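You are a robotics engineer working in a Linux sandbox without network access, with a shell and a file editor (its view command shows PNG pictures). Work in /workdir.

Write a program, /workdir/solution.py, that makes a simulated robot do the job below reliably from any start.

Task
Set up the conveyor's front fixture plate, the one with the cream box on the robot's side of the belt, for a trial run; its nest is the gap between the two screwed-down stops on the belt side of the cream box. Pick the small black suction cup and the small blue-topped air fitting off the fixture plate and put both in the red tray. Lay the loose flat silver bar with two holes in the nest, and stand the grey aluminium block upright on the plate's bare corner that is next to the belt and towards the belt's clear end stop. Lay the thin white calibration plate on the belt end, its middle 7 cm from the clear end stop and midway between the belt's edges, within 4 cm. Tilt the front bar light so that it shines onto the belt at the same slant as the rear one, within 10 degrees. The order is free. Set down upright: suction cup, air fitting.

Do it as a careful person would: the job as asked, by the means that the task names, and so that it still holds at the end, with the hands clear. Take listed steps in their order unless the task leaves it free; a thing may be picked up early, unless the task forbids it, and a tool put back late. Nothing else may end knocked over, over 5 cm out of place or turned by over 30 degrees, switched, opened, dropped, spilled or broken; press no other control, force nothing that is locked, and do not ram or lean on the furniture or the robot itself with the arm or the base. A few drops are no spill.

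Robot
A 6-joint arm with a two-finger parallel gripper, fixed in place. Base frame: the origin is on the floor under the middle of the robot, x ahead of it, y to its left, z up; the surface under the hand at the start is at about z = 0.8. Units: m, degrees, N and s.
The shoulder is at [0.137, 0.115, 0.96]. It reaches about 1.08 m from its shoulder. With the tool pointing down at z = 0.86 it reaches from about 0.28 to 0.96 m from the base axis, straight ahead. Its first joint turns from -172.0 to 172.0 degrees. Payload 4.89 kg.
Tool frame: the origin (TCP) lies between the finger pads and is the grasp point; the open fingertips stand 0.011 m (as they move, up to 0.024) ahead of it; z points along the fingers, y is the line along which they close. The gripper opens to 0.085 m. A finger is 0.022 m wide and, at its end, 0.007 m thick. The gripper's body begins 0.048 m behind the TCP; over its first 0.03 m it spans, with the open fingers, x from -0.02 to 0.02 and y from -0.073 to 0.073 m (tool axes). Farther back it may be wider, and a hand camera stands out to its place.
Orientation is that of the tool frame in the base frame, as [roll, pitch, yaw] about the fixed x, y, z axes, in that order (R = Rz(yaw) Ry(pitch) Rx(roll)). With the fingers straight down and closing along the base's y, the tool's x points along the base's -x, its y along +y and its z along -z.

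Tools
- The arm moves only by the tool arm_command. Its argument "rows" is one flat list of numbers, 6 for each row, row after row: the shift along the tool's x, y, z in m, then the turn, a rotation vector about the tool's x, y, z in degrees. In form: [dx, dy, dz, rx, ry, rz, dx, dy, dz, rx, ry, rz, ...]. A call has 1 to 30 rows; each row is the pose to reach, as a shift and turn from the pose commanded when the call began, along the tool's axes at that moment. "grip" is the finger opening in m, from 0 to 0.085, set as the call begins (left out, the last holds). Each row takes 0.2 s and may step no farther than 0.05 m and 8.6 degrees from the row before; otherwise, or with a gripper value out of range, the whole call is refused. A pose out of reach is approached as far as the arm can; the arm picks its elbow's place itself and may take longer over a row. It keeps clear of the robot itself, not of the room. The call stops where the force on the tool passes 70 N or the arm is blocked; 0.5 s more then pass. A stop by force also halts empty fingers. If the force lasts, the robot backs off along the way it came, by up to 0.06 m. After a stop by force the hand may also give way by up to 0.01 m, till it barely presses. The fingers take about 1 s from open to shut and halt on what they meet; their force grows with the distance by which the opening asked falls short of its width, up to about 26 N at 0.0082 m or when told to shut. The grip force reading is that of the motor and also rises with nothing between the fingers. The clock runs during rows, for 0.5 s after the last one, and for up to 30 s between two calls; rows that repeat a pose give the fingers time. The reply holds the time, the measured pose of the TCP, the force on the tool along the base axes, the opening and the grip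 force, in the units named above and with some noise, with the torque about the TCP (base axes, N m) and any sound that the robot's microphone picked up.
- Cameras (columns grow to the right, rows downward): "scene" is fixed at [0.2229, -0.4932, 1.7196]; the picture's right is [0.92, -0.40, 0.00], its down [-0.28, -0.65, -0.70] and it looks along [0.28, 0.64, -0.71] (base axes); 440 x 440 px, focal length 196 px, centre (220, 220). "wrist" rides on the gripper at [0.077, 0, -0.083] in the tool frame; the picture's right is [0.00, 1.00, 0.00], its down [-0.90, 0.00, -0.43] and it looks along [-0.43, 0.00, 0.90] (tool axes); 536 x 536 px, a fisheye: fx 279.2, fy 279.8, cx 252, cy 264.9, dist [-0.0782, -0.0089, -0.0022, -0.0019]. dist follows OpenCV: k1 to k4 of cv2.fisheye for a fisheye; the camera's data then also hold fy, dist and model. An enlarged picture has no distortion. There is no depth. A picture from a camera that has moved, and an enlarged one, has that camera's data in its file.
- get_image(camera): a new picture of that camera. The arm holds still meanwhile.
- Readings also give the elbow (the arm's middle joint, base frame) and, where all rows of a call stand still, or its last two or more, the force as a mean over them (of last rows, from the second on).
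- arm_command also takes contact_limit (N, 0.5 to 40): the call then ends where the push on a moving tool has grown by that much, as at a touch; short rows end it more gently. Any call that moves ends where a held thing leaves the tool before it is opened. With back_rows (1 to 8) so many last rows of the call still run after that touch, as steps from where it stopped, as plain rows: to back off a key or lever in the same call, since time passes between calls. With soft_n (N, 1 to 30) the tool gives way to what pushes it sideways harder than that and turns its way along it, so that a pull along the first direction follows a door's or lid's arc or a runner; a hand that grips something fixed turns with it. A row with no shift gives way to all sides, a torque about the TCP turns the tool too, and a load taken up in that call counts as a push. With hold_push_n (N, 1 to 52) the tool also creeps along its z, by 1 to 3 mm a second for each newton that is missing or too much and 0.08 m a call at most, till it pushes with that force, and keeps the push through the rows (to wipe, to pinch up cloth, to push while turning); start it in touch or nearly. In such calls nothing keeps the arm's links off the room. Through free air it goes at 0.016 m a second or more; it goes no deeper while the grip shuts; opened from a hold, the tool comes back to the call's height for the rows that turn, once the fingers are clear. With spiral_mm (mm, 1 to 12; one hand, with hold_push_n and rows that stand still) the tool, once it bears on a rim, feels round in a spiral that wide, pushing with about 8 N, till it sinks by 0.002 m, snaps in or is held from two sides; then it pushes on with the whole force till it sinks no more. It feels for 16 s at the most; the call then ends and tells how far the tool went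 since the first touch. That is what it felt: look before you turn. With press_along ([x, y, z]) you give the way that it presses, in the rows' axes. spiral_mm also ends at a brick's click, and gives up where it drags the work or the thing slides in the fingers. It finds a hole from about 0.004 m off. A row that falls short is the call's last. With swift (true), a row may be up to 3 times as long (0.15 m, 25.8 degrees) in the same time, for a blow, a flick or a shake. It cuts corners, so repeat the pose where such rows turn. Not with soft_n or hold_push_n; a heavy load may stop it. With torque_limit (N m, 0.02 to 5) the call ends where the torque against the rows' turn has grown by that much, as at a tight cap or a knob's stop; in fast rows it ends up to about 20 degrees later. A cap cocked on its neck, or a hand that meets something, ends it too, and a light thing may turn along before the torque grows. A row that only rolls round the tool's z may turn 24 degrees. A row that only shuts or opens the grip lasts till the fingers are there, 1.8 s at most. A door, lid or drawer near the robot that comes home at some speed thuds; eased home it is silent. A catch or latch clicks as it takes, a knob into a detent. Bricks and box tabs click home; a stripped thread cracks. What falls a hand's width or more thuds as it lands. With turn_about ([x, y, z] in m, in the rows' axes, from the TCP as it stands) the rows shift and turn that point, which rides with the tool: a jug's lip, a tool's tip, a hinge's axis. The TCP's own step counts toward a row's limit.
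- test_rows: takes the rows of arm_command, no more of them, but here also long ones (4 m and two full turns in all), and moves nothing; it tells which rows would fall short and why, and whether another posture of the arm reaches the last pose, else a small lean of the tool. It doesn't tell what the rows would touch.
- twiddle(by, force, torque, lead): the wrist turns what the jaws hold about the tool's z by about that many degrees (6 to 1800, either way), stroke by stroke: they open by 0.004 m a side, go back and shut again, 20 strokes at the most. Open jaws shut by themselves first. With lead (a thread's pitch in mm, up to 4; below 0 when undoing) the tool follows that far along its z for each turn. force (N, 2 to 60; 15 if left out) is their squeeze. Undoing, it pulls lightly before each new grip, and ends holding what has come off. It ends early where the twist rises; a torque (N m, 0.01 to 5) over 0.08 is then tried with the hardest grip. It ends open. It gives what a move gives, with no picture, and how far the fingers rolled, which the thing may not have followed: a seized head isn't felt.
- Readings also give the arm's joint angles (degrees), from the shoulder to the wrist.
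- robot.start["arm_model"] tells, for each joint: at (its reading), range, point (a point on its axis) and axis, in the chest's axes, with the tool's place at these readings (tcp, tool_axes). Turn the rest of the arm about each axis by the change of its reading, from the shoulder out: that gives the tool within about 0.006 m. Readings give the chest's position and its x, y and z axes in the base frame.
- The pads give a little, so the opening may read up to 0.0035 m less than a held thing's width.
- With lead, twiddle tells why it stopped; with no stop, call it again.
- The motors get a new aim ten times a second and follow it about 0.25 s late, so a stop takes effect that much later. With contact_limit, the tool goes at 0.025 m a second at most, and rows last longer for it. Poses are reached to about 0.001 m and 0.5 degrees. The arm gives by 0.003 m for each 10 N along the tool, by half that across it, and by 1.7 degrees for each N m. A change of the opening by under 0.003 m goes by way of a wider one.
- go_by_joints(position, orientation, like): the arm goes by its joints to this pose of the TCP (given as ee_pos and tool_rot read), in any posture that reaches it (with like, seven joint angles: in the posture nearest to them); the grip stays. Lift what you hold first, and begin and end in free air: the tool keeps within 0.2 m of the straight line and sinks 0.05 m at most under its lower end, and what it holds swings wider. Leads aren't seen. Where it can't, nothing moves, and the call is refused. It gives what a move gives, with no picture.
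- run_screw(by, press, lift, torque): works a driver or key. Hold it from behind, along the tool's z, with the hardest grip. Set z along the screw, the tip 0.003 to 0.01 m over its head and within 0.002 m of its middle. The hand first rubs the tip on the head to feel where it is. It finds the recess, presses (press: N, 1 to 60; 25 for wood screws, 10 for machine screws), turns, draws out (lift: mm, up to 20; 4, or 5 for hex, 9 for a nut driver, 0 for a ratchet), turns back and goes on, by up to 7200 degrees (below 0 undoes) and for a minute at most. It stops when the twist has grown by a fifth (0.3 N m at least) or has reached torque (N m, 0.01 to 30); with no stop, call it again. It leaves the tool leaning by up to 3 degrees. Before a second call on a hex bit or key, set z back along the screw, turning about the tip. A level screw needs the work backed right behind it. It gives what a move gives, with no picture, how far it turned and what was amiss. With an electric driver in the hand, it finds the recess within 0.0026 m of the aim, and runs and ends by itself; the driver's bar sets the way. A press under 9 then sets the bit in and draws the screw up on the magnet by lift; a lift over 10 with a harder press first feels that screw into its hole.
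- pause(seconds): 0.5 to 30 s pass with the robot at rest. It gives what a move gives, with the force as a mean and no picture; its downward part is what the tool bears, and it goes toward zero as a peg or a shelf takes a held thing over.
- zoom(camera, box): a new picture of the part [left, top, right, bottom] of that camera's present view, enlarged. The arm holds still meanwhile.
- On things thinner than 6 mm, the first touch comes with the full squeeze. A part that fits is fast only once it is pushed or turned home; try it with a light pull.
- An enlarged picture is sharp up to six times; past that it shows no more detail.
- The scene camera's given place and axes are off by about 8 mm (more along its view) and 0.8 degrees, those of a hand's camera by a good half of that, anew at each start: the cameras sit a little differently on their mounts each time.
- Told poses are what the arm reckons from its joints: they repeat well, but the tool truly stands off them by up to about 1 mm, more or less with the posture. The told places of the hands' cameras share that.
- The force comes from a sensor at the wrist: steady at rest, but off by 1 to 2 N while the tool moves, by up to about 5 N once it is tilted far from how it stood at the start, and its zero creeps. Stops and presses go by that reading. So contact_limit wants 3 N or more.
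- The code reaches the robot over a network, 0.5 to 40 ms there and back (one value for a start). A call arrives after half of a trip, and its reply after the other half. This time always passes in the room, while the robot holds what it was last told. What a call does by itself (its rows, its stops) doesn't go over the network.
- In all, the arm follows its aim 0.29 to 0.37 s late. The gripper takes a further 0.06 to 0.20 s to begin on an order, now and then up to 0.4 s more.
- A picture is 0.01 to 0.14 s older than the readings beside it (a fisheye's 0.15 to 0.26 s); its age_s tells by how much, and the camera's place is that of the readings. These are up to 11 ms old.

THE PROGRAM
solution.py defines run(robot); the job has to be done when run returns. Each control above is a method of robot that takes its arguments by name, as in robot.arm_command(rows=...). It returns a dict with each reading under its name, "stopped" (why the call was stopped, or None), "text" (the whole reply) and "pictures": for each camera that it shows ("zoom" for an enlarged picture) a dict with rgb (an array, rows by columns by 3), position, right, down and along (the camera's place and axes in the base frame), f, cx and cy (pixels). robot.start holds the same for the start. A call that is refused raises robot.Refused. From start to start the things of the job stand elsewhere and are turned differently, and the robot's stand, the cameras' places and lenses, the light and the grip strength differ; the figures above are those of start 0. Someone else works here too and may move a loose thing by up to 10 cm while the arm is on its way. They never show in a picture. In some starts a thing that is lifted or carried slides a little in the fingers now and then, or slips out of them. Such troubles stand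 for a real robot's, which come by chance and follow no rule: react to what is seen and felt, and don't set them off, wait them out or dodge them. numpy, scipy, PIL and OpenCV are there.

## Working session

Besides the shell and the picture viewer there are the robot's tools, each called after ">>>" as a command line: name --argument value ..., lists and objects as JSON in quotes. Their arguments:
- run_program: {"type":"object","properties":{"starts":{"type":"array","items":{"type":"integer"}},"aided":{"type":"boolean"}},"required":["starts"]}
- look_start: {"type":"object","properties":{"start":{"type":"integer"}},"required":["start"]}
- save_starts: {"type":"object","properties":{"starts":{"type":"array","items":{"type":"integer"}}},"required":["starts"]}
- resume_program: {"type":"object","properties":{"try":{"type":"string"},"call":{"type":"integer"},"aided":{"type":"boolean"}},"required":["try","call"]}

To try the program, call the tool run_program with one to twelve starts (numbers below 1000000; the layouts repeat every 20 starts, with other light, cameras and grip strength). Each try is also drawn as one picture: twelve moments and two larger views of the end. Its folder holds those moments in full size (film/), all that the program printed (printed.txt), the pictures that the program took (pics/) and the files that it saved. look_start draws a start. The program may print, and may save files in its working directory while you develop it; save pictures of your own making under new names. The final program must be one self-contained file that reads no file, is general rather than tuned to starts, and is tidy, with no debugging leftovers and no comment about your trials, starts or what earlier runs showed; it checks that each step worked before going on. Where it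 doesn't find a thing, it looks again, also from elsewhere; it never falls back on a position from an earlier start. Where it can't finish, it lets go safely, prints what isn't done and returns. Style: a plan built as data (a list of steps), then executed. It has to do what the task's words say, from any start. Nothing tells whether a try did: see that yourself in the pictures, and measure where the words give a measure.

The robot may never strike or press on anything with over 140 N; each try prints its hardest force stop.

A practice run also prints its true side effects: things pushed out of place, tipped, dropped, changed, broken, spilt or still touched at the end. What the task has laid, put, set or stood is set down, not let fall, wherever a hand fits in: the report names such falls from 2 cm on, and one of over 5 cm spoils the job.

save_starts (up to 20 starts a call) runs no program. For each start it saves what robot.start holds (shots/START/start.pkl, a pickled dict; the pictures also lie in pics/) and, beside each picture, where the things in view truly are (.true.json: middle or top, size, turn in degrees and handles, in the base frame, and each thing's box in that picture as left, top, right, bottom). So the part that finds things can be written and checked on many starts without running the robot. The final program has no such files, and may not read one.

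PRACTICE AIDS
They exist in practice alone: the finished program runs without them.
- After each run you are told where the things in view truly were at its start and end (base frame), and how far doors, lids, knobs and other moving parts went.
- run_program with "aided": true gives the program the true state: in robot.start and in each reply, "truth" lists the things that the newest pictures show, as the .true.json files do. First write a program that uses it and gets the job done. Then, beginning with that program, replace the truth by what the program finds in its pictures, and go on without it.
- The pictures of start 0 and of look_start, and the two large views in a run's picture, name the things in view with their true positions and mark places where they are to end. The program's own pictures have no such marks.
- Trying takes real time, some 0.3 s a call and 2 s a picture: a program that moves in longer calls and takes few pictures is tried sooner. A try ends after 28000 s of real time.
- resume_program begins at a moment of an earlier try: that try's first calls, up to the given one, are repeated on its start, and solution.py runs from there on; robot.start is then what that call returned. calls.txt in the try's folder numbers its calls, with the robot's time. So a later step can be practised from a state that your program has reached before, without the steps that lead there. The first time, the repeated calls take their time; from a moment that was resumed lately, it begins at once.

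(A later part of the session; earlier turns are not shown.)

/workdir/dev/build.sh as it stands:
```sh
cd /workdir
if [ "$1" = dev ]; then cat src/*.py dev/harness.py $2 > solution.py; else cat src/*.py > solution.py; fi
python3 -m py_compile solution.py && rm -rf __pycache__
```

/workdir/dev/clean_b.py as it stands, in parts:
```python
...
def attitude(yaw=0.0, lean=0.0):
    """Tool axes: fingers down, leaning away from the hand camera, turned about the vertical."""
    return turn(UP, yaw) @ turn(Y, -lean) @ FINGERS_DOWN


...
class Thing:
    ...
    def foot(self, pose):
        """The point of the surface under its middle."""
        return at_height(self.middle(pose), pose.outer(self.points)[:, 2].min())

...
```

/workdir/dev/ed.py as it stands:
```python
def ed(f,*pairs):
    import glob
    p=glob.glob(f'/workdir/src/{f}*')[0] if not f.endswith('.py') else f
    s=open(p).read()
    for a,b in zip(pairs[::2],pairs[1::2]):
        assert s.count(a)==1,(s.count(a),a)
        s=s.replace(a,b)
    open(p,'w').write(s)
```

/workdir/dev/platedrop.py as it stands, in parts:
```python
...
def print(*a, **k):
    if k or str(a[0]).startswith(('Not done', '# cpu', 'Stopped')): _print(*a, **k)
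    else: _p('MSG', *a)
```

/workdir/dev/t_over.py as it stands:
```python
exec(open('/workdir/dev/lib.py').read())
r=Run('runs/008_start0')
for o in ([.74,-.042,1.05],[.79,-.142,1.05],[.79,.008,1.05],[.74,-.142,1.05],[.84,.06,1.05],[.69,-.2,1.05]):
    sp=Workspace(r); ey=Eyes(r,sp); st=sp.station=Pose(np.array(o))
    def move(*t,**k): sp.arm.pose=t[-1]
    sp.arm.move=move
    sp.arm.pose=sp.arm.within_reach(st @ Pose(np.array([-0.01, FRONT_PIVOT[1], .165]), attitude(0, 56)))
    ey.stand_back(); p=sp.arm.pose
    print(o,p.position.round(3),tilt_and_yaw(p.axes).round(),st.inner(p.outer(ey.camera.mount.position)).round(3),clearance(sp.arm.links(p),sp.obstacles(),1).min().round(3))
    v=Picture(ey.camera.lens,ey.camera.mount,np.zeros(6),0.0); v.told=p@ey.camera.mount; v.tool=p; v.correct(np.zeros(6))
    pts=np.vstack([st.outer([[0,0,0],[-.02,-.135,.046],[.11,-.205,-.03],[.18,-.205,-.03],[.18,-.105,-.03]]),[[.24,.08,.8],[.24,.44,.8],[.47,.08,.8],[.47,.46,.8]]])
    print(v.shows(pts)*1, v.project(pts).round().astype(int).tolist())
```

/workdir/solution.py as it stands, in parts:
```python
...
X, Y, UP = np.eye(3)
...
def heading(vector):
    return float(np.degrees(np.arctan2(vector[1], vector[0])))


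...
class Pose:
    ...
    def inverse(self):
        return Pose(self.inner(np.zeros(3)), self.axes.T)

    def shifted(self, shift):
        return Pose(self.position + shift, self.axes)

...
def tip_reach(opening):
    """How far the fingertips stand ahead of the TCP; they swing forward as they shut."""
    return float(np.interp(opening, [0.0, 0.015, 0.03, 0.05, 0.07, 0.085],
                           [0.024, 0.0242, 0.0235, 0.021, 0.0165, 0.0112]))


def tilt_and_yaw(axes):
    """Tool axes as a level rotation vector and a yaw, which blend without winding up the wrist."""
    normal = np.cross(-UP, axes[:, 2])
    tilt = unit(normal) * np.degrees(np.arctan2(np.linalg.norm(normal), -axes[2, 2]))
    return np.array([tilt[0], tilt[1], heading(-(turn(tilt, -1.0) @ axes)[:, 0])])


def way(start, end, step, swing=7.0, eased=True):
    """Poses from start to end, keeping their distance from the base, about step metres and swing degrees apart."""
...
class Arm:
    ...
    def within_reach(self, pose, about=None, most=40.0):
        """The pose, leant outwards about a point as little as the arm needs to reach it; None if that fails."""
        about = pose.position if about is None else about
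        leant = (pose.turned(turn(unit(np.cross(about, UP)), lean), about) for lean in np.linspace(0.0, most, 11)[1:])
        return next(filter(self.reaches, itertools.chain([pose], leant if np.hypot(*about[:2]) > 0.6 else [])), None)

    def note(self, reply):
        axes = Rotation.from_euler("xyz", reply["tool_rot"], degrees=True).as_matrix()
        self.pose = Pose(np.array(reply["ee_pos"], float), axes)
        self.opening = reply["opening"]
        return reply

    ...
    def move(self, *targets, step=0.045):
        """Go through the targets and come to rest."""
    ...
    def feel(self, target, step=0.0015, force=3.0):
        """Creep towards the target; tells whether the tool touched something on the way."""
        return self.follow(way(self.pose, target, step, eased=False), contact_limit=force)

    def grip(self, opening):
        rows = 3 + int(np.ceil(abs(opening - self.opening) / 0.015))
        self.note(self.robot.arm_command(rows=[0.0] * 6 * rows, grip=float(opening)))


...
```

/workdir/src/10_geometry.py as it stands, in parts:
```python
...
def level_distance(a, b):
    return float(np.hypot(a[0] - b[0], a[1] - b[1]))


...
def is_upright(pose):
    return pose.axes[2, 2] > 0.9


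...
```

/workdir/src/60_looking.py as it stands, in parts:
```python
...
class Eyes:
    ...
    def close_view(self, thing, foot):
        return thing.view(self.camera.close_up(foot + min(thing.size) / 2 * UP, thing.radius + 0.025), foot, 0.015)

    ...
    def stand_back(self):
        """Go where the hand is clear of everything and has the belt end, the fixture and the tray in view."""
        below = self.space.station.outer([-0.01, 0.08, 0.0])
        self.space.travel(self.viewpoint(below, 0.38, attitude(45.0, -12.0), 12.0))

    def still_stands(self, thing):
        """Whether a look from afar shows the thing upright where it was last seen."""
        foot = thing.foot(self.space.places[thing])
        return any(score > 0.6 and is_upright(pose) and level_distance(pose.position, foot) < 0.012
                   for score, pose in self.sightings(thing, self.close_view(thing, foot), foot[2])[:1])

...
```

```bash
cd /workdir; python3 - <<'E'
exec(open('dev/ed.py').read())
ed('60',"[-0.01, 0.08, 0.0]","[-0.05, 0.1, 0.0]","0.38, attitude(45.0, -12.0), 12.0)","0.36, attitude(-135.0))")
E
sh dev/build.sh; python3 dev/t_over.py | cut -c1-120; sh dev/build.sh dev dev/far.py
```

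```text
[0.74, -0.042, 1.05] [0.636 0.003 1.327] [   0.   -0. -135.] [-0.05  0.1   0.36] 0.397
[1 1 1 1 1 1 1 1 1] [[332, 172], [388, 262], [436, 223], [456, 200], [434, 156], [127, 269], [47, 189], [178, 206], [81,
[0.79, -0.142, 1.05] [ 0.686 -0.097  1.327] [   0.   -0. -135.] [-0.05  0.1   0.36] 0.397
[1 1 1 1 1 1 1 1 1] [[332, 172], [388, 262], [436, 223], [456, 200], [434, 156], [94, 258], [28, 184], [136, 194], [56, 
[0.79, 0.008, 1.05] [0.686 0.053 1.327] [   0.   -0. -135.] [-0.05  0.1   0.36] 0.397
[1 1 1 1 1 0 1 1 1] [[332, 172], [388, 262], [436, 223], [456, 200], [434, 156], [132, 292], [50, 212], [180, 235], [80,
[0.74, -0.142, 1.05] [ 0.636 -0.097  1.327] [   0.   -0. -135.] [-0.05  0.1   0.36] 0.397
[1 1 1 1 1 1 1 1 1] [[332, 172], [388, 262], [436, 223], [456, 200], [434, 156], [101, 245], [33, 171], [148, 179], [65,
[0.84, 0.06, 1.05] [0.717 0.101 1.322] [   1.   -4. -135.] [-0.075  0.095  0.359] 0.424
[1 1 1 1 1 0 1 1 1] [[332, 172], [390, 260], [434, 222], [453, 199], [430, 156], [132, 325], [47, 244], [178, 272], [76,
[0.69, -0.2, 1.05] [ 0.586 -0.155  1.327] [   0.   -0. -135.] [-0.05  0.1   0.36] 0.397
[1 1 1 1 1 1 1 1 1] [[332, 172], [388, 262], [436, 223], [456, 200], [434, 156], [95, 218], [32, 149], [144, 148], [67, 
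```

>>> run_program --starts '[135,136,137,138,139,140,141,142]'

```text
start 135: the program ran to its end; ended at 376 s after 223 calls; force stops 0; side effects: none; picture: runs/027_start135/film.png
truly, at the start (base frame, m): reject tray top [0.4, 0.126, 0.802], turned -14.0 degrees; push-in air fitting middle [0.7, -0.153, 1.06], turned 34.0 degrees; aluminium sample block middle [0.387, -0.028, 0.823], turned 22.0 degrees; front fixture plate corner top [0.73, -0.162, 1.05], turned -90.0 degrees; front bar light middle [0.806, 0.357, 1.113], turned to 5.0 degrees (shut 0.0, open 75.0); spare stop block middle [0.356, -0.139, 0.804], turned -72.0 degrees; front fixture nest top [0.74, -0.042, 1.052], turned -90.0 degrees; dotted calibration plate middle [0.275, -0.2, 0.802], turned -90.0 degrees; belt end top [0.886, -0.205, 1.017], turned -90.0 degrees
truly, at the end (base frame, m): spare suction cup middle [0.43, 0.119, 0.816], turned -163.0 degrees; reject tray top [0.4, 0.126, 0.802], turned -14.0 degrees; push-in air fitting middle [0.372, 0.133, 0.814], turned 70.0 degrees; aluminium sample block middle [0.736, -0.164, 1.073], turned 0.0 degrees; front fixture plate corner top [0.73, -0.162, 1.05], turned -90.0 degrees; front bar light middle [0.806, 0.357, 1.113], turned to 39.9 degrees (shut 0.0, open 75.0); spare stop block middle [0.744, -0.041, 1.054], turned -90.0 degrees; front fixture nest top [0.74, -0.042, 1.052], turned -90.0 degrees; dotted calibration plate middle [0.885, -0.197, 1.019], turned -90.0 degrees; belt end top [0.886, -0.205, 1.017], turned -90.0 degrees; front fixture plate middle [0.69, -0.051, 1.0], slid to 0.0 (shut 0.0, open 0.932); circuit board middle [0.934, -0.015, 1.018], turned -89.0 degrees
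truly, parts that move: front bar light turns from 0 (shut) to 75 (open) degrees: 5 at the start, 4.9 to 39.9 on the way, 39.9 at the end; front fixture plate slides from 0 (shut) to 932 (open) mm: 0 at the start, 0 to 0 on the way, 0 at the end; front drag chain bend slides from 0 (shut) to 468 (open) mm: 0 at the start, 0 to 0 on the way, 0 at the end; rear board pusher slides from 0 (shut) to 92 (open) mm: 0 at the start, 0 to 0 on the way, 0 at the end; rear fixture plate slides from 0 (shut) to 932 (open) mm: 0 at the start, 0 to 0 on the way, 0 at the end; front board pusher slides from 0 (shut) to 92 (open) mm: 0 at the start, 0 to 0 on the way, 0 at the end; main switch turns from 0 (shut) to 90 (open) degrees: 90 at the start, 90 to 90 on the way, 90 at the end; belt start button slides from 0 (shut) to 3 (open) mm: -0 at the start, -0 to -0 on the way, -0 at the end
# cpu 32.8 pictures 89

start 136: the program ran to its end; ended at 450 s after 272 calls; force stops 0; side effects: none; picture: runs/027_start136/film.png
truly, at the start (base frame, m): reject tray top [0.28, 0.283, 0.802], turned 31.0 degrees; push-in air fitting middle [0.722, -0.23, 1.06], turned 144.0 degrees; aluminium sample block middle [0.376, 0.078, 0.823], turned -161.0 degrees; front fixture plate corner top [0.73, -0.212, 1.05], turned -90.0 degrees; front bar light middle [0.806, 0.307, 1.113], turned to 5.0 degrees (shut 0.0, open 75.0); spare stop block middle [0.378, -0.131, 0.804], turned 170.0 degrees; front fixture nest top [0.74, -0.092, 1.052], turned -90.0 degrees; dotted calibration plate middle [0.275, -0.25, 0.802], turned -90.0 degrees; belt end top [0.886, -0.255, 1.017], turned -90.0 degrees
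truly, at the end (base frame, m): spare suction cup middle [0.306, 0.298, 0.816], turned 120.0 degrees; reject tray top [0.28, 0.283, 0.802], turned 31.0 degrees; push-in air fitting middle [0.253, 0.266, 0.814], turned -164.0 degrees; aluminium sample block middle [0.736, -0.215, 1.073], turned 180.0 degrees; front fixture plate corner top [0.73, -0.212, 1.05], turned -90.0 degrees; front bar light middle [0.806, 0.307, 1.113], turned to 39.4 degrees (shut 0.0, open 75.0); spare stop block middle [0.743, -0.091, 1.054], turned 90.0 degrees; front fixture nest top [0.74, -0.092, 1.052], turned -90.0 degrees; dotted calibration plate middle [0.883, -0.246, 1.019], turned -90.0 degrees; belt end top [0.886, -0.255, 1.017], turned -90.0 degrees; front fixture plate middle [0.69, -0.101, 1.0], slid to 0.0 (shut 0.0, open 0.932); circuit board middle [0.934, -0.065, 1.018], turned -89.0 degrees
truly, parts that move: front bar light turns from 0 (shut) to 75 (open) degrees: 5 at the start, 4.9 to 39.5 on the way, 39.4 at the end; front fixture plate slides from 0 (shut) to 932 (open) mm: 0 at the start, 0 to 0 on the way, 0 at the end; front drag chain bend slides from 0 (shut) to 468 (open) mm: 0 at the start, 0 to 0 on the way, 0 at the end; rear board pusher slides from 0 (shut) to 92 (open) mm: 0 at the start, 0 to 0 on the way, 0 at the end; rear fixture plate slides from 0 (shut) to 932 (open) mm: 0 at the start, 0 to 0 on the way, 0 at the end; front board pusher slides from 0 (shut) to 92 (open) mm: 0 at the start, 0 to 0 on the way, 0 at the end; main switch turns from 0 (shut) to 90 (open) degrees: 90 at the start, 90 to 90 on the way, 90 at the end; belt start button slides from 0 (shut) to 3 (open) mm: -0 at the start, -0 to -0 on the way, -0 at the end
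To stand the air fitting in the red tray: the fingers missed the air fitting.
# 171 STOP at [0.4623, -0.2194, 0.854]
To lay the calibration plate on the belt end: it slipped out of the fingers.
# cpu 39.9 pictures 107

start 137: the program ran to its end; ended at 573 s after 354 calls; force stops 0; side effects: none; picture: runs/027_start137/film.png
truly, at the start (base frame, m): reject tray top [0.305, 0.352, 0.802], turned -82.0 degrees; aluminium sample block middle [0.356, -0.003, 0.823], turned 104.0 degrees; front fixture plate corner top [0.73, -0.162, 1.05], turned -90.0 degrees; front bar light middle [0.806, 0.357, 1.113], turned to 5.0 degrees (shut 0.0, open 75.0); spare stop block middle [0.427, -0.177, 0.804], turned 95.0 degrees; front fixture nest top [0.74, -0.042, 1.052], turned -90.0 degrees; dotted calibration plate middle [0.275, -0.2, 0.802], turned -90.0 degrees; belt end top [0.886, -0.205, 1.017], turned -90.0 degrees
truly, at the end (base frame, m): spare suction cup middle [0.302, 0.38, 0.816], turned -97.0 degrees; reject tray top [0.305, 0.352, 0.802], turned -82.0 degrees; push-in air fitting middle [0.309, 0.32, 0.814], turned -29.0 degrees; aluminium sample block middle [0.736, -0.165, 1.073], turned 90.0 degrees; front fixture plate corner top [0.73, -0.162, 1.05], turned -90.0 degrees; front bar light middle [0.806, 0.357, 1.113], turned to 40.3 degrees (shut 0.0, open 75.0); spare stop block middle [0.744, -0.042, 1.054], turned 90.0 degrees; front fixture nest top [0.74, -0.042, 1.052], turned -90.0 degrees; dotted calibration plate middle [0.884, -0.196, 1.019], turned -90.0 degrees; belt end top [0.886, -0.205, 1.017], turned -90.0 degrees; front fixture plate middle [0.69, -0.051, 1.0], slid to 0.0 (shut 0.0, open 0.932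); circuit board middle [0.934, -0.015, 1.018], turned -89.0 degrees
truly, parts that move: front bar light turns from 0 (shut) to 75 (open) degrees: 5 at the start, 5 to 40.3 on the way, 40.3 at the end; front fixture plate slides from 0 (shut) to 932 (open) mm: 0 at the start, 0 to 0 on the way, 0 at the end; front drag chain bend slides from 0 (shut) to 468 (open) mm: 0 at the start, 0 to 0 on the way, 0 at the end; rear board pusher slides from 0 (shut) to 92 (open) mm: 0 at the start, 0 to 0 on the way, 0 at the end; rear fixture plate slides from 0 (shut) to 932 (open) mm: 0 at the start, 0 to 0 on the way, 0 at the end; rear drag chain bend slides from 0 (shut) to 468 (open) mm: 0 at the start, 0 to 0 on the way, 0 at the end; main switch turns from 0 (shut) to 90 (open) degrees: 90 at the start, 90 to 90 on the way, 90 at the end; belt start button slides from 0 (shut) to 3 (open) mm: -0 at the start, -0 to -0 on the way, -0 at the end
To stand the suction cup in the red tray: the fingers missed the suction cup.
# 162 STOP at [0.47, -0.2317, 0.8676]
To lay the calibration plate on the belt end: it slipped out of the fingers.
# 179 STOP at [0.7385, -0.1775, 1.1152]
To lay the calibration plate on the belt end: it slipped out of the fingers.
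# doubtful air fitting
# doubtful air fitting
# doubtful air fitting
# doubtful air fitting
# cpu 60.2 pictures 158

start 138: the program ran to its end; ended at 441 s after 257 calls; force stops 0; side effects: none; picture: runs/027_start138/film.png
truly, at the start (base frame, m): reject tray top [0.351, 0.189, 0.802], turned 107.0 degrees; aluminium sample block middle [0.444, 0.009, 0.823], turned -8.0 degrees; front fixture plate corner top [0.73, -0.162, 1.05], turned -90.0 degrees; front bar light middle [0.806, 0.357, 1.113], turned to 5.0 degrees (shut 0.0, open 75.0); spare stop block middle [0.426, -0.124, 0.804], turned -171.0 degrees; front fixture nest top [0.74, -0.042, 1.052], turned -90.0 degrees; dotted calibration plate middle [0.275, -0.2, 0.802], turned -90.0 degrees; belt end top [0.886, -0.205, 1.017], turned -90.0 degrees
truly, at the end (base frame, m): spare suction cup middle [0.343, 0.218, 0.816], turned -76.0 degrees; reject tray top [0.351, 0.189, 0.802], turned 107.0 degrees; aluminium sample block middle [0.736, -0.163, 1.073], turned 0.0 degrees; front fixture plate corner top [0.73, -0.162, 1.05], turned -90.0 degrees; front bar light middle [0.806, 0.357, 1.113], turned to 39.7 degrees (shut 0.0, open 75.0); spare stop block middle [0.743, -0.04, 1.054], turned -90.0 degrees; front fixture nest top [0.74, -0.042, 1.052], turned -90.0 degrees; dotted calibration plate middle [0.883, -0.195, 1.019], turned -90.0 degrees; belt end top [0.886, -0.205, 1.017], turned -90.0 degrees; front fixture plate middle [0.69, -0.051, 1.0], slid to 0.0 (shut 0.0, open 0.932); circuit board middle [0.934, -0.015, 1.018], turned -89.0 degrees
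truly, parts that move: front bar light turns from 0 (shut) to 75 (open) degrees: 5 at the start, 5 to 39.7 on the way, 39.7 at the end; front fixture plate slides from 0 (shut) to 932 (open) mm: 0 at the start, 0 to 0 on the way, 0 at the end; front drag chain bend slides from 0 (shut) to 468 (open) mm: 0 at the start, 0 to 0 on the way, 0 at the end; rear board pusher slides from 0 (shut) to 92 (open) mm: 0 at the start, 0 to 0 on the way, 0 at the end; rear fixture plate slides from 0 (shut) to 932 (open) mm: 0 at the start, 0 to 0 on the way, 0 at the end; rear bar light turns from 0 (shut) to 75 (open) degrees: 42 at the start, 42 to 42 on the way, 42 at the end; front board pusher slides from 0 (shut) to 92 (open) mm: 0 at the start, 0 to 0 on the way, 0 at the end; main switch turns from 0 (shut) to 90 (open) degrees: 90 at the start, 90 to 90 on the way, 90 at the end
# 144 STOP at [0.6683, -0.174, 1.1136]
To lay the calibration plate on the belt end: it slipped out of the fingers.
# cpu 44.5 pictures 103

start 139: the program ran to its end; ended at 465 s after 296 calls; force stops 0; side effects: none; picture: runs/027_start139/film.png
truly, at the start (base frame, m): reject tray top [0.385, 0.403, 0.802], turned 66.0 degrees; push-in air fitting middle [0.757, -0.173, 1.06], turned 37.0 degrees; aluminium sample block middle [0.44, 0.068, 0.823], turned -41.0 degrees; front fixture plate corner top [0.73, -0.162, 1.05], turned -90.0 degrees; front bar light middle [0.806, 0.357, 1.113], turned to 5.0 degrees (shut 0.0, open 75.0); spare stop block middle [0.434, -0.148, 0.804], turned 1.0 degrees; dotted calibration plate middle [0.275, -0.2, 0.802], turned -90.0 degrees; belt end top [0.886, -0.205, 1.017], turned -90.0 degrees
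truly, at the end (base frame, m): spare suction cup middle [0.398, 0.43, 0.816], turned -23.0 degrees; reject tray top [0.385, 0.403, 0.802], turned 66.0 degrees; push-in air fitting middle [0.373, 0.375, 0.814], turned 79.0 degrees; aluminium sample block middle [0.736, -0.165, 1.073], turned 0.0 degrees; front fixture plate corner top [0.73, -0.162, 1.05], turned -90.0 degrees; front bar light middle [0.806, 0.357, 1.113], turned to 40.5 degrees (shut 0.0, open 75.0); spare stop block middle [0.743, -0.041, 1.054], turned 90.0 degrees; front fixture nest top [0.74, -0.042, 1.052], turned -90.0 degrees; dotted calibration plate middle [0.885, -0.195, 1.019], turned -90.0 degrees; belt end top [0.886, -0.205, 1.017], turned -90.0 degrees; front fixture plate middle [0.69, -0.051, 1.0], slid to 0.0 (shut 0.0, open 0.932); circuit board middle [0.934, -0.015, 1.018], turned -89.0 degrees
truly, parts that move: front bar light turns from 0 (shut) to 75 (open) degrees: 5 at the start, 5 to 40.5 on the way, 40.5 at the end; front fixture plate slides from 0 (shut) to 932 (open) mm: 0 at the start, 0 to 0 on the way, 0 at the end; front drag chain bend slides from 0 (shut) to 468 (open) mm: 0 at the start, 0 to 0 on the way, 0 at the end; rear board pusher slides from 0 (shut) to 92 (open) mm: 0 at the start, 0 to 0 on the way, 0 at the end; rear fixture plate slides from 0 (shut) to 932 (open) mm: 0 at the start, 0 to 0 on the way, 0 at the end; rear drag chain bend slides from 0 (shut) to 468 (open) mm: 0 at the start, 0 to 0 on the way, 0 at the end; main switch turns from 0 (shut) to 90 (open) degrees: 90 at the start, 90 to 90 on the way, 90 at the end; belt start button slides from 0 (shut) to 3 (open) mm: -0 at the start, -0 to -0 on the way, -0 at the end
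# doubtful air fitting
# doubtful air fitting
# doubtful air fitting
# doubtful air fitting
# cpu 43.7 pictures 138

start 140: the program ran to its end; ended at 486 s after 310 calls; force stops 0; side effects: none; picture: runs/027_start140/film.png
truly, at the start (base frame, m): reject tray top [0.405, 0.337, 0.802], turned 168.0 degrees; push-in air fitting middle [0.723, -0.131, 1.06], turned 3.0 degrees; aluminium sample block middle [0.451, 0.008, 0.823], turned 16.0 degrees; front fixture plate corner top [0.73, -0.162, 1.05], turned -90.0 degrees; front bar light middle [0.806, 0.357, 1.113], turned to 5.0 degrees (shut 0.0, open 75.0); spare stop block middle [0.341, -0.117, 0.804], turned -93.0 degrees; front fixture nest top [0.74, -0.042, 1.052], turned -90.0 degrees; dotted calibration plate middle [0.275, -0.2, 0.802], turned -90.0 degrees; belt end top [0.886, -0.205, 1.017], turned -90.0 degrees; front fixture plate middle [0.69, -0.051, 1.0], slid to 0.0 (shut 0.0, open 0.932)
truly, at the end (base frame, m): spare suction cup middle [0.378, 0.376, 0.816], turned -113.0 degrees; reject tray top [0.405, 0.337, 0.802], turned 168.0 degrees; push-in air fitting middle [0.375, 0.342, 0.814], turned 37.0 degrees; aluminium sample block middle [0.736, -0.163, 1.073], turned 0.0 degrees; front fixture plate corner top [0.73, -0.162, 1.05], turned -90.0 degrees; front bar light middle [0.806, 0.357, 1.113], turned to 39.7 degrees (shut 0.0, open 75.0); spare stop block middle [0.744, -0.04, 1.054], turned -90.0 degrees; front fixture nest top [0.74, -0.042, 1.052], turned -90.0 degrees; dotted calibration plate middle [0.883, -0.197, 1.019], turned -90.0 degrees; belt end top [0.886, -0.205, 1.017], turned -90.0 degrees; front fixture plate middle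 [0.69, -0.051, 1.0], slid to 0.0 (shut 0.0, open 0.932); circuit board middle [0.934, -0.015, 1.018], turned -89.0 degrees
truly, parts that move: front bar light turns from 0 (shut) to 75 (open) degrees: 5 at the start, 4.9 to 39.8 on the way, 39.7 at the end; front fixture plate slides from 0 (shut) to 932 (open) mm: 0 at the start, 0 to 0 on the way, 0 at the end; front drag chain bend slides from 0 (shut) to 468 (open) mm: 0 at the start, 0 to 0 on the way, 0 at the end; rear board pusher slides from 0 (shut) to 92 (open) mm: 0 at the start, 0 to 0 on the way, 0 at the end; rear fixture plate slides from 0 (shut) to 932 (open) mm: 0 at the start, 0 to 0 on the way, 0 at the end; rear bar light turns from 0 (shut) to 75 (open) degrees: 42 at the start, 42 to 42 on the way, 42 at the end; main switch turns from 0 (shut) to 90 (open) degrees: 90 at the start, 90 to 90 on the way, 90 at the end; belt start button slides from 0 (shut) to 3 (open) mm: -0 at the start, -0 to -0 on the way, -0 at the end
# doubtful suction cup
# doubtful air fitting
# doubtful air fitting
# doubtful air fitting
# doubtful air fitting
# cpu 46.7 pictures 146

start 141: the program ran to its end; ended at 410 s after 247 calls; force stops 0; side effects: none; picture: runs/027_start141/film.png
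truly, at the start (base frame, m): reject tray top [0.47, 0.368, 0.802], turned -155.0 degrees; aluminium sample block middle [0.381, 0.053, 0.823], turned 178.0 degrees; front fixture plate corner top [0.78, -0.112, 1.05], turned -90.0 degrees; front bar light middle [0.856, 0.407, 1.113], turned to 5.0 degrees (shut 0.0, open 75.0); spare stop block middle [0.5, -0.026, 0.804], turned -90.0 degrees; front fixture nest top [0.79, 0.008, 1.052], turned -90.0 degrees; dotted calibration plate middle [0.365, -0.121, 0.802], turned -89.0 degrees; belt end top [0.936, -0.155, 1.017], turned -90.0 degrees
truly, at the end (base frame, m): spare suction cup middle [0.497, 0.381, 0.816], turned -94.0 degrees; reject tray top [0.47, 0.368, 0.802], turned -155.0 degrees; push-in air fitting middle [0.442, 0.355, 0.814], turned -53.0 degrees; aluminium sample block middle [0.786, -0.114, 1.073], turned -180.0 degrees; front fixture plate corner top [0.78, -0.112, 1.05], turned -90.0 degrees; front bar light middle [0.856, 0.407, 1.113], turned to 39.5 degrees (shut 0.0, open 75.0); spare stop block middle [0.794, 0.009, 1.054], turned -90.0 degrees; front fixture nest top [0.79, 0.008, 1.052], turned -90.0 degrees; dotted calibration plate middle [0.933, -0.145, 1.019], turned -89.0 degrees; belt end top [0.936, -0.155, 1.017], turned -90.0 degrees; front fixture plate middle [0.74, -0.001, 1.0], slid to 0.0 (shut 0.0, open 0.932); circuit board middle [0.984, 0.035, 1.018], turned -89.0 degrees
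truly, parts that move: front bar light turns from 0 (shut) to 75 (open) degrees: 5 at the start, 5 to 39.5 on the way, 39.5 at the end; front fixture plate slides from 0 (shut) to 932 (open) mm: 0 at the start, 0 to 0 on the way, 0 at the end; front drag chain bend slides from 0 (shut) to 468 (open) mm: 0 at the start, 0 to 0 on the way, 0 at the end; rear board pusher slides from 0 (shut) to 92 (open) mm: 0 at the start, 0 to 0 on the way, 0 at the end; rear fixture plate slides from 0 (shut) to 932 (open) mm: 0 at the start, 0 to 0 on the way, 0 at the end; rear drag chain bend slides from 0 (shut) to 468 (open) mm: 0 at the start, 0 to 0 on the way, 0 at the end; main switch turns from 0 (shut) to 90 (open) degrees: 90 at the start, 90 to 90 on the way, 90 at the end; belt start button slides from 0 (shut) to 3 (open) mm: -0 at the start, -0 to -0 on the way, -0 at the end
To stand the air fitting in the red tray: the air fitting no longer shows where it was.
# cpu 37.1 pictures 101

start 142: the program ran to its end; ended at 513 s after 328 calls; force stops 0; side effects: none; picture: runs/027_start142/film.png
truly, at the start (base frame, m): reject tray top [0.395, 0.219, 0.802], turned -37.0 degrees; push-in air fitting middle [0.758, -0.192, 1.06], turned -9.0 degrees; aluminium sample block middle [0.299, -0.079, 0.823], turned -15.0 degrees; front fixture plate corner top [0.73, -0.212, 1.05], turned -90.0 degrees; front bar light middle [0.806, 0.307, 1.113], turned to 5.0 degrees (shut 0.0, open 75.0); spare stop block middle [0.365, -0.128, 0.804], turned 18.0 degrees; front fixture nest top [0.74, -0.092, 1.052], turned -90.0 degrees; dotted calibration plate middle [0.275, -0.25, 0.802], turned -90.0 degrees; belt end top [0.886, -0.255, 1.017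], turned -90.0 degrees; front fixture plate middle [0.69, -0.101, 1.0], slid to 0.0 (shut 0.0, open 0.932)
truly, at the end (base frame, m): spare suction cup middle [0.419, 0.199, 0.816], turned 97.0 degrees; reject tray top [0.395, 0.219, 0.802], turned -37.0 degrees; push-in air fitting middle [0.37, 0.236, 0.814], turned 33.0 degrees; aluminium sample block middle [0.736, -0.214, 1.073], turned 0.0 degrees; front fixture plate corner top [0.73, -0.212, 1.05], turned -90.0 degrees; front bar light middle [0.806, 0.307, 1.113], turned to 40.5 degrees (shut 0.0, open 75.0); spare stop block middle [0.744, -0.092, 1.054], turned 90.0 degrees; front fixture nest top [0.74, -0.092, 1.052], turned -90.0 degrees; dotted calibration plate middle [0.886, -0.246, 1.019], turned -90.0 degrees; belt end top [0.886, -0.255, 1.017], turned -90.0 degrees; front fixture plate middle [0.69, -0.101, 1.0], slid to 0.0 (shut 0.0, open 0.932); circuit board middle [0.934, -0.065, 1.018], turned -89.0 degrees
truly, parts that move: front bar light turns from 0 (shut) to 75 (open) degrees: 5 at the start, 5 to 40.5 on the way, 40.5 at the end; front fixture plate slides from 0 (shut) to 932 (open) mm: 0 at the start, 0 to 0 on the way, 0 at the end; front drag chain bend slides from 0 (shut) to 468 (open) mm: 0 at the start, 0 to 0 on the way, 0 at the end; rear board pusher slides from 0 (shut) to 92 (open) mm: 0 at the start, 0 to 0 on the way, 0 at the end; rear fixture plate slides from 0 (shut) to 932 (open) mm: 0 at the start, 0 to 0 on the way, 0 at the end; rear drag chain bend slides from 0 (shut) to 468 (open) mm: 0 at the start, 0 to 0 on the way, 0 at the end; main switch turns from 0 (shut) to 90 (open) degrees: 90 at the start, 90 to 90 on the way, 90 at the end; belt start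 button slides from 0 (shut) to 3 (open) mm: -0 at the start, -0 to -0 on the way, -0 at the end
# 167 STOP at [0.4723, -0.0917, 0.9284]
To lay the silver bar in the nest: it slipped out of the fingers.
# 184 STOP at [0.6635, -0.0903, 1.1449]
To lay the silver bar in the nest: it slipped out of the fingers.
# doubtful air fitting
# doubtful air fitting
# doubtful air fitting
# doubtful air fitting
# cpu 48.0 pictures 148
```

```bash
cd /workdir; for d in runs/027_*; do echo $d; grep '# far' $d/dev.txt | head -10 | sed 's/np.True_/T/g; s/np.False_/F/g; s/np.float64//g; s/True/T/g; s/False/F/g'| cut -c7-120; done; cat dev/lib.py | head -40
```

```text
runs/027_start135
absent silver bar [(0.58, F, 59.9), (0.55, F, 45.1), (0.5, F, 30.4)]
absent aluminium block []
absent calibration plate []
absent suction cup []
absent air fitting []
present suction cup [(0.98, T, 1.6), (0.63, F, 6.9)]
present air fitting [(0.87, T, 1.3), (0.73, F, 24.4)]
present calibration plate [(0.96, T, 0.5), (0.88, T, 1.2), (0.5, T, 20.2)]
present silver bar [(0.81, T, 0.6), (0.58, F, 58.9), (0.56, F, 58.8)]
present aluminium block [(0.96, T, 0.9), (0.79, F, 16.6), (0.59, F, 18.8)]
runs/027_start136
absent silver bar [(0.57, F, 59.3), (0.51, F, 23.1), (0.49, F, 30.7)]
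absent aluminium block [(0.42, F, 72.0)]
absent calibration plate []
absent suction cup [(0.44, F, 66.4), (0.42, T, 62.3)]
absent air fitting []
present suction cup [(0.9, T, 1.6), (0.83, F, 9.5)]
present air fitting [(0.69, T, 2.2), (0.67, F, 26.3)]
present calibration plate [(0.98, T, 0.5), (0.89, T, 5.3), (0.48, T, 22.0)]
present silver bar [(0.8, T, 0.3), (0.62, F, 58.9), (0.56, F, 58.7)]
present aluminium block [(0.98, T, 0.7), (0.81, F, 16.5), (0.54, F, 29.4)]
runs/027_start137
absent silver bar [(0.58, F, 59.4), (0.5, F, 44.8), (0.38, F, 31.2)]
absent aluminium block [(0.45, F, 69.7)]
absent calibration plate []
absent suction cup [(0.63, F, 53.3), (0.63, F, 53.4), (0.61, T, 58.9)]
absent air fitting []
present suction cup [(0.92, T, 0.3), (0.8, F, 8.0)]
present air fitting [(0.73, F, 11.5), (0.66, T, 1.4)]
present calibration plate [(0.9, T, 0.2), (0.84, T, 3.6)]
present silver bar [(0.79, T, 0.4), (0.58, F, 59.9), (0.57, F, 59.9)]
present aluminium block [(0.93, T, 0.5), (0.77, F, 16.9), (0.49, F, 29.5)]
runs/027_start138
absent silver bar [(0.59, F, 59.8), (0.53, F, 45.0), (0.42, F, 31.3)]
absent aluminium block []
absent calibration plate []
absent suction cup [(0.62, F, 56.9), (0.62, F, 57.1), (0.55, T, 61.3)]
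absent air fitting []
present suction cup [(0.94, T, 1.9), (0.73, F, 4.6)]
present air fitting [(0.84, T, 2.2), (0.74, F, 9.2)]
present calibration plate [(0.9, T, 2.3), (0.82, T, 2.7)]
present silver bar [(0.76, T, 1.7), (0.57, F, 58.7), (0.55, F, 58.6)]
present aluminium block [(0.94, T, 1.5), (0.76, F, 16.7), (0.63, F, 7.2)]
runs/027_start139
absent silver bar [(0.58, F, 59.4), (0.5, F, 45.0), (0.39, F, 30.3)]
absent aluminium block []
absent calibration plate []
absent suction cup [(0.66, T, 59.2), (0.58, F, 56.4)]
absent air fitting []
present suction cup [(0.6, T, 1.5), (0.5, F, 8.4)]
present air fitting [(0.65, F, 13.2), (0.55, T, 2.4)]
present calibration plate [(0.9, T, 1.8), (0.83, T, 3.6), (0.38, T, 35.0)]
present silver bar [(0.77, T, 1.2), (0.51, F, 45.2), (0.51, F, 60.1)]
present aluminium block [(0.89, T, 1.8), (0.81, F, 15.7), (0.73, F, 17.5)]
runs/027_start140
absent silver bar [(0.59, F, 59.4), (0.49, F, 59.4), (0.49, F, 26.1)]
absent aluminium block [(0.48, F, 71.5)]
absent calibration plate []
absent suction cup [(0.91, T, 32.4), (0.8, F, 27.3)]
absent air fitting []
present suction cup [(0.63, F, 66.0), (0.62, T, 73.2)]
present air fitting [(0.56, T, 1.7), (0.56, F, 27.7)]
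present calibration plate [(0.91, T, 1.6), (0.41, T, 19.0), (0.37, T, 14.8)]
present silver bar [(0.79, T, 1.2), (0.59, F, 58.8), (0.53, F, 58.7)]
present aluminium block [(0.9, T, 1.3), (0.73, F, 16.4), (0.58, F, 7.1)]
runs/027_start141
absent silver bar [(0.58, F, 59.8), (0.55, F, 45.1), (0.54, F, 26.5)]
absent aluminium block [(0.41, F, 72.3), (0.35, T, 31.2)]
absent calibration plate []
absent suction cup [(0.56, T, 61.3), (0.5, F, 63.4)]
absent air fitting []
present suction cup [(0.91, T, 0.7), (0.67, F, 5.8)]
present air fitting [(0.59, T, 0.5), (0.53, F, 11.1)]
present calibration plate [(0.95, T, 1.7), (0.45, T, 20.8)]
present silver bar [(0.74, T, 1.2), (0.59, F, 59.9), (0.54, F, 45.0)]
present aluminium block [(0.96, T, 1.6), (0.78, F, 15.9), (0.5, F, 7.8)]
runs/027_start142
absent silver bar [(0.57, F, 59.9), (0.56, F, 45.1), (0.47, F, 30.7)]
absent aluminium block [(0.38, T, 27.9)]
absent calibration plate []
absent suction cup [(0.69, T, 61.0), (0.68, T, 61.0), (0.53, F, 67.4)]
absent air fitting []
present suction cup [(0.96, T, 1.4), (0.68, F, 6.2)]
present air fitting [(0.53, T, 0.8), (0.5, F, 11.9)]
present calibration plate [(0.96, T, 0.9), (0.49, T, 20.8), (0.42, T, 16.2)]
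present silver bar [(0.81, T, 1.1), (0.56, F, 60.0), (0.53, F, 45.3)]
present aluminium block [(0.94, T, 1.3), (0.92, T, 1.4), (0.82, F, 16.4)]
import glob,pickle,sys
for _f in sorted(glob.glob('/workdir/src/*.py')): exec(compile(open(_f).read(),_f,'exec'))
np.set_printoptions(precision=4,suppress=True,linewidth=170)
class Run:
    def __init__(s,d):
        s.d=d; s.log=pickle.load(open(d+'/log.pkl','rb')); st=s.start=s.log[0][2]
        s.arm=Arm(s); s.cam=Camera(s,s.arm); s.err=np.zeros(6)
        try:
            p,a,s.err=pickle.load(open(d+'/cal.pkl','rb')); s.st=Pose(p,a)
        except OSError: pass
    def pic(s,i):
        return Picture(list(s.log[i][2]['pictures'].values())[0],s.cam.mount,s.err,next(l[2]['opening'] for l in s.log[i::-1] if 'opening' in l[2]))
    def idx(s,tag=''):
        return [i for i,l in enumerate(s.log) if l[0] in('zoom','get_image') and tag in l[3]]
    def pics(s,tag): return [s.pic(i) for i in s.idx(tag)]
    def truth(s,name,upto=None):
        T=None
        for l in s.log[:None if upto is None else upto+1]:
            for t in l[2].get('truth',[]):
                if t['name']==name: T={**(T or {}),**t}
        return T
    def calib(s,tag='cal'):
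        o=np.array(s.truth('belt end')['top'])-[0.886,-0.205,1.017]+[0.74,-0.042,1.05]; s.o=o
        s.S=[(p,find_lid_screws(p,o+LID_SCREWS.mean(0),0.09,0.00025)) for p in s.pics(tag)]
        s.st,s.err=fit_station(s.S); return s
def bgr(p): return np.ascontiguousarray(np.clip(p.rgb,0,255).astype(np.uint8)[...,::-1])
def grid(ims,cols,path='v/a.png',size=None):
    if size: ims=[cv2.resize(i,(size,size),interpolation=cv2.INTER_AREA if size<i.shape[0] else cv2.INTER_CUBIC) for i in ims]
    ims=list(ims)
    while len(ims)%cols: ims.append(np.zeros_like(ims[0]))
    cv2.imwrite(path,np.vstack([np.hstack(ims[i:i+cols]) for i in range(0,len(ims),cols)]))
def plane(p,st,origin,a,b,na,nb,res,g=0.01,gamma=0.7):
    """columns along a, rows along b (station frame)"""
    origin=np.array(origin,float)
    G=origin+np.arange(na)[None,:,None]*res*a+np.arange(nb)[:,None,None]*res*b
    im=(255*(np.clip(p.colours(st.outer(G)),0,255)/255)**gamma).astype(np.uint8)[...,::-1].copy()
    for i in range(int(na*res/g)+1):
        if i%2==0: cv2.putText(im,f'{(origin+i*g*a)@abs(a)*1000:.0f}',(int(i*g/res)-10,10),0,0.35,(0,255,0))
        for j in range(int(nb*res/g)+1): cv2.circle(im,(round(i*g/res),round(j*g/res)),1,(0,0,255),-1)
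    for j in range(0,int(nb*res/g)+1,2): cv2.putText(im,f'{(origin+j*g*b)@abs(b)*1000:.0f}',(0,int(j*g/res)+4),0,0.35,(0,255,0))
```

```bash
cd /workdir; python3 - <<'E'
exec(open('dev/ed.py').read())
ed('60',"score > 0.6 and is_upright(pose) and level_distance(pose.position, foot) < 0.012","score > 0.45 and is_upright(pose) and level_distance(pose.position, foot) < 0.006",
"self.close_view(thing, foot), foot[2])[:1])","self.close_view(thing, foot), foot[2]))")
E
cat dev/plantest.py; cat dev/platedrop.py; sed -n 1,140p src/10_geometry.py
```

```text
import sys,time
exec(open('/workdir/dev/lib.py').read())
r=Run('runs/008_start0')
rng=np.random.default_rng(int(sys.argv[1])); N=int(sys.argv[2]); zone=sys.argv[3]
def setup():
    sp=Workspace(r); ey=Eyes(r,sp); h=Hand(sp,ey)
    sp.station=Pose(np.array([[.74,-.042,1.05],[.79,.008,1.05],[.74,-.142,1.05]][rng.integers(3)])); st=sp.station
    sp.belt_end=st.outer([BELT_MIDDLE,END_STOP,BELT_TOP])
    sp.places[TRAY]=st@Pose(np.array([rng.uniform(-.47,-.3),rng.uniform(.22,.45),TABLE_TOP]),turn(UP,rng.uniform(0,180)))
    def move(*t,**k): sp.arm.pose=t[-1]
    sp.arm.move=move
    return sp,ey,h,st
res=[]
for k in range(N):
    sp,ey,h,st=setup(); step=PLAN[rng.choice([0,0,1,1,2,3,4,4]) if zone!='tray' else rng.integers(2)]; thing=step.thing
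    if zone=='tray': thing=PLAN[rng.integers(2)].thing
    for _ in range(100):
        axes=turn(UP,rng.uniform(0,360))@(thing.tipped[0] if thing.tipped and rng.random()<(0.7 if thing is not BAR else 0.2) else np.eye(3))
        p={'table':[rng.uniform(-.48,-.24),rng.uniform(-.25,.3),TABLE_TOP],'wall':[rng.uniform(-.24,-.11),rng.uniform(-.22,.25),TABLE_TOP],'top':[rng.uniform(-.14,.14),rng.uniform(-.15,.12),0.05]}.get(zone)
        p=st.outer(p) if p else sp.places[TRAY].outer([rng.uniform(-.08,.08),rng.uniform(-.055,.055),0.004])
        p[2]=sp.level_under(p); pose=thing.resting(p,axes); P=pose.outer(thing.points); P[:,2]+=0.0025
        if clearance(P,sp.obstacles(),0.01).min()>0.0005: break
    sp.places[thing]=pose; t0=time.time(); tr=[]; d=f'{thing.name} st{st.position[:2]} {st.inner(p).round(3)} {"up" if is_upright(pose) else "tip"} {heading(pose.axes[:,2] if not is_upright(pose) else pose.axes[:,0]):.0f}'
    try:
        for hop in range(4):
            dirs=[]
            for tool,dr in ey.viewpoints(thing,pose):
                if any(dr@o>np.cos(np.radians(16)) for o in dirs) or not sp.try_travel(tool): continue
                dirs.append(dr)
                if len(dirs)==2: break
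            if len(dirs)<2: raise Setback('views')
            goals=step.place.goals(sp,thing); g,targets=h.choose(thing,pose,goals)
            tr.append(f'{np.degrees(np.arccos(-g.tool.axes[2,2]-1e-12*np.sign(-g.tool.axes[2,2]))):.0f}')
            sp.arm.opening=g.opening; tr.append('go'); sp.travel(h.above(g.tool,h.look_height(thing,g))); tr.pop()
            sp.arm.pose=h.above(g.tool,LIFT); sp.held,sp.in_hand=thing,g.in_hand; sp.arm.opening=g.width; del sp.places[thing]
            pose,tool=h.hover(g,targets); sp.held=None; pose=sp.places[thing]=thing.settled(pose); sp.arm.pose=tool; sp.arm.opening=min(.085,g.width+.012); h.lift()
            tr.append('F' if targets is goals else 'U' if is_upright(pose) else 'L')
            if targets is goals: break
        else: raise Setback('hops')
        res.append(''.join(tr))
        if time.time()-t0>25: print('slow',d,tr,round(time.time()-t0))
    except Setback as e:
        print('FAIL',d,tr,e,round(time.time()-t0)); res.append('x')
print(zone,res)

# ======== dev stress: lets the plate fall by the bar and on the crossing
_rng = None; _n = [0, 0]
_follow = Arm.follow; _init = Workspace.__init__
def _ws(self, robot):
    global _SP, _rng
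    _init(self, robot); _SP = self; _rng = np.random.default_rng(int(robot.start['pictures']['wrist']['rgb'].astype(float).sum()))
Workspace.__init__ = _ws
def _dropping(self, poses, **o):
    if _SP.held is PLATE and not o and level_distance(poses[0].position, poses[-1].position) > 0.04:
        xs = np.array([_SP.station.inner(p.position)[0] for p in poses])
        if xs[-1] < -0.2 and _n[0] < 2:
            _n[0] += 1; _follow(self, poses)
            _follow(self, way(self.pose, self.pose.shifted(turn(UP, _rng.uniform(0, 360)) @ X * _rng.uniform(0.02, 0.045)), 0.02))
            self.grip(0.085); _p('DROP', PLATE.name, _SP.station.inner(self.pose.position))
            raise Slip(self.pose.position)
        ks = np.flatnonzero((xs > -0.22) & (xs < 0.06))
        if xs[-1] > 0.1 and _n[1] < 3 and len(ks):
            _n[1] += 1; k = int(_rng.choice(ks))
            _follow(self, poses[:k + 1]); at = _SP.station.inner(self.pose.position)
            _follow(self, poses[k + 1:k + 4], grip=0.085); _p('DROP', PLATE.name, at)
            raise Slip(poses[k].position)
    return _follow(self, poses, **o)
Arm.follow = _dropping
PLAN[:] = PLAN[2:3]; ROUNDS = 1; TRIES = 8
_print = print
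def print(*a, **k):
    if k or str(a[0]).startswith(('Not done', '# cpu', 'Stopped')): _print(*a, **k)
    else: _p('MSG', *a)
import itertools
from contextlib import suppress
from dataclasses import dataclass, field, replace
from functools import cached_property, lru_cache
from operator import itemgetter

import cv2
import numpy as np
from scipy import ndimage
from scipy.optimize import least_squares, minimize
from scipy.spatial.transform import Rotation

# ---------------------------------------------------------------- geometry

X, Y, UP = np.eye(3)
FINGERS_DOWN = np.diag([-1.0, 1.0, -1.0])
first_of = itemgetter(0)


class Setback(Exception):
    """Something went otherwise than planned; the step may be tried again."""


class Slip(Setback):
    def __init__(self, where):
        super().__init__("it slipped out of the fingers")
        self.where = where


class DeadEnd(Setback):
    """A setback that another try right away would not mend."""


def turn(axis, degrees):
    return Rotation.from_rotvec(np.asarray(axis) * degrees, degrees=True).as_matrix()


def attitude(yaw=0.0, lean=0.0):
    """Tool axes: fingers down, leaning away from the hand camera, turned about the vertical."""
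    return turn(UP, yaw) @ turn(Y, -lean) @ FINGERS_DOWN


def heading(vector):
    return float(np.degrees(np.arctan2(vector[1], vector[0])))


def wrap(degrees, period=360.0):
    return (degrees + period / 2) % period - period / 2


def unit(vectors):
    return vectors / (np.linalg.norm(vectors, axis=-1, keepdims=True) + 1e-12)


def angle_between(axes, other):
    return float(np.degrees(Rotation.from_matrix(axes @ other.T).magnitude()))


def at_height(point, z):
    return np.array([point[0], point[1], z])


def level_distance(a, b):
    return float(np.hypot(a[0] - b[0], a[1] - b[1]))


@dataclass
class Pose:
    position: np.ndarray
    axes: np.ndarray = field(default_factory=lambda: np.eye(3))

    def outer(self, points):
        """Points of this frame, in the frame around it."""
        return self.position + np.asarray(points, float) @ self.axes.T

    def inner(self, points):
        """Points of the frame around it, in this frame."""
        return (np.asarray(points, float) - self.position) @ self.axes

    def __matmul__(self, other):
        return Pose(self.outer(other.position), self.axes @ other.axes)

    def inverse(self):
        return Pose(self.inner(np.zeros(3)), self.axes.T)

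    def shifted(self, shift):
        return Pose(self.position + shift, self.axes)

    def turned(self, rotation, about):
        return Pose(about + rotation @ (self.position - about), rotation @ self.axes)

    @property
    def yaw(self):
        return heading(self.axes[:, 0])


def tilt_of(vector):
    return float(np.degrees(np.arccos(np.clip(vector[2], -1.0, 1.0))))


def righting(axes, left=0.0):
    """The rotation that brings these axes upright but for so many degrees."""
    return turn(unit(np.cross(axes[:, 2], UP)), max(tilt_of(axes[:, 2]) - left, 0.0))


def is_upright(pose):
    return pose.axes[2, 2] > 0.9


@dataclass
class Box:
    frame: Pose
    low: tuple
    high: tuple

    def distance(self, points):
        """Distance of each point from the box, below 0 inside it."""
        x, y, z = beyond = self.beyond(points)
        return np.sqrt((np.maximum(beyond, 0) ** 2).sum(axis=0)) + np.minimum(np.maximum(np.maximum(x, y), z), 0)

    def beyond(self, points):
        """How far the points lie outside the box along each of its axes."""
        local = self.frame.inner(points)
        return np.moveaxis(np.maximum(np.array(self.low) - local, local - np.array(self.high)), -1, 0)


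def clearance(points, boxes, enough):
    """Distance of each point from the nearest box, counted up to enough."""
    low, high = points.reshape(-1, 3).min(axis=0), points.reshape(-1, 3).max(axis=0)
    room = np.full(points.shape[:-1], enough)
    for box in boxes:
        if (box.beyond((low + high) / 2) < (high - low) / 2 @ np.abs(box.frame.axes) + enough).all():
            room = np.minimum(room, box.distance(points))
    return room


def box_points(low, high, spacing):
    """Points on the faces of a box."""
    ticks = [np.linspace(a, b, int(abs(b - a) / spacing) + 2) for a, b in zip(low, high)]
    points = np.stack(np.meshgrid(*ticks), axis=-1).reshape(-1, 3)
```

```bash
cd /workdir; cat > dev/tdrag.py <<'E'


def run(robot):
    arm = Arm(robot)
    def plate():
        for cam in ("wrist", "scene"):
            for t in robot.get_image(camera=cam).get("truth", []):
                if t["name"] == "dotted calibration plate":
                    return np.array(t["centre"]), t
    p, t = plate(); print(t)
    for press, opening, lean, shift in ((0.001, 0.03, 0, (-0.03, 0, 0)), (0.002, 0.03, 25, (0, -0.02, 0)), (0.002, 0.0, 25, (0.02, 0.02, 0)), (0.002, 0.03, 45, (-0.02, 0, 0))):
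        arm.grip(opening)
        axes = attitude(heading(p), lean)
        tool = Pose(p - tip_reach(opening) * axes[:, 2] + 0.02 * UP, axes)
        tool = arm.within_reach(tool, p)
        top = arm.within_reach(tool.shifted(0.07 * UP), p)
        arm.move(top, tool)
        print('touch', arm.feel(tool.shifted(-0.03 * UP), 0.002), tilt_and_yaw(tool.axes).round())
        start = arm.pose.shifted(-press * UP)
        poses = [start] * 2 + way(start, start.shifted(shift), 0.004) + [start.shifted(shift)] * 3
        rows = []
        for pose in poses:
            step = arm.pose.inverse() @ pose
            rows += [*step.position, *Rotation.from_matrix(step.axes).as_rotvec(degrees=True)]
        rep = arm.note(robot.arm_command(rows=[float(v) for v in rows], contact_limit=20))
        print(rep['force'], rep['stopped'])
        arm.move(arm.within_reach(arm.pose.shifted(0.05 * UP), p), step=0.015)
        q, t = plate(); print('wanted', shift, 'got', (q - p).round(4), {k: v for k, v in t.items() if k in ('yaw', 'turn', 'tilt')}); p = q
E
sh dev/build.sh; cat dev/tdrag.py >> solution.py; tail -2 runs/022_start121/calls.txt
```

```text
247 397.9 s zoom
248 402.1 s arm_command
```

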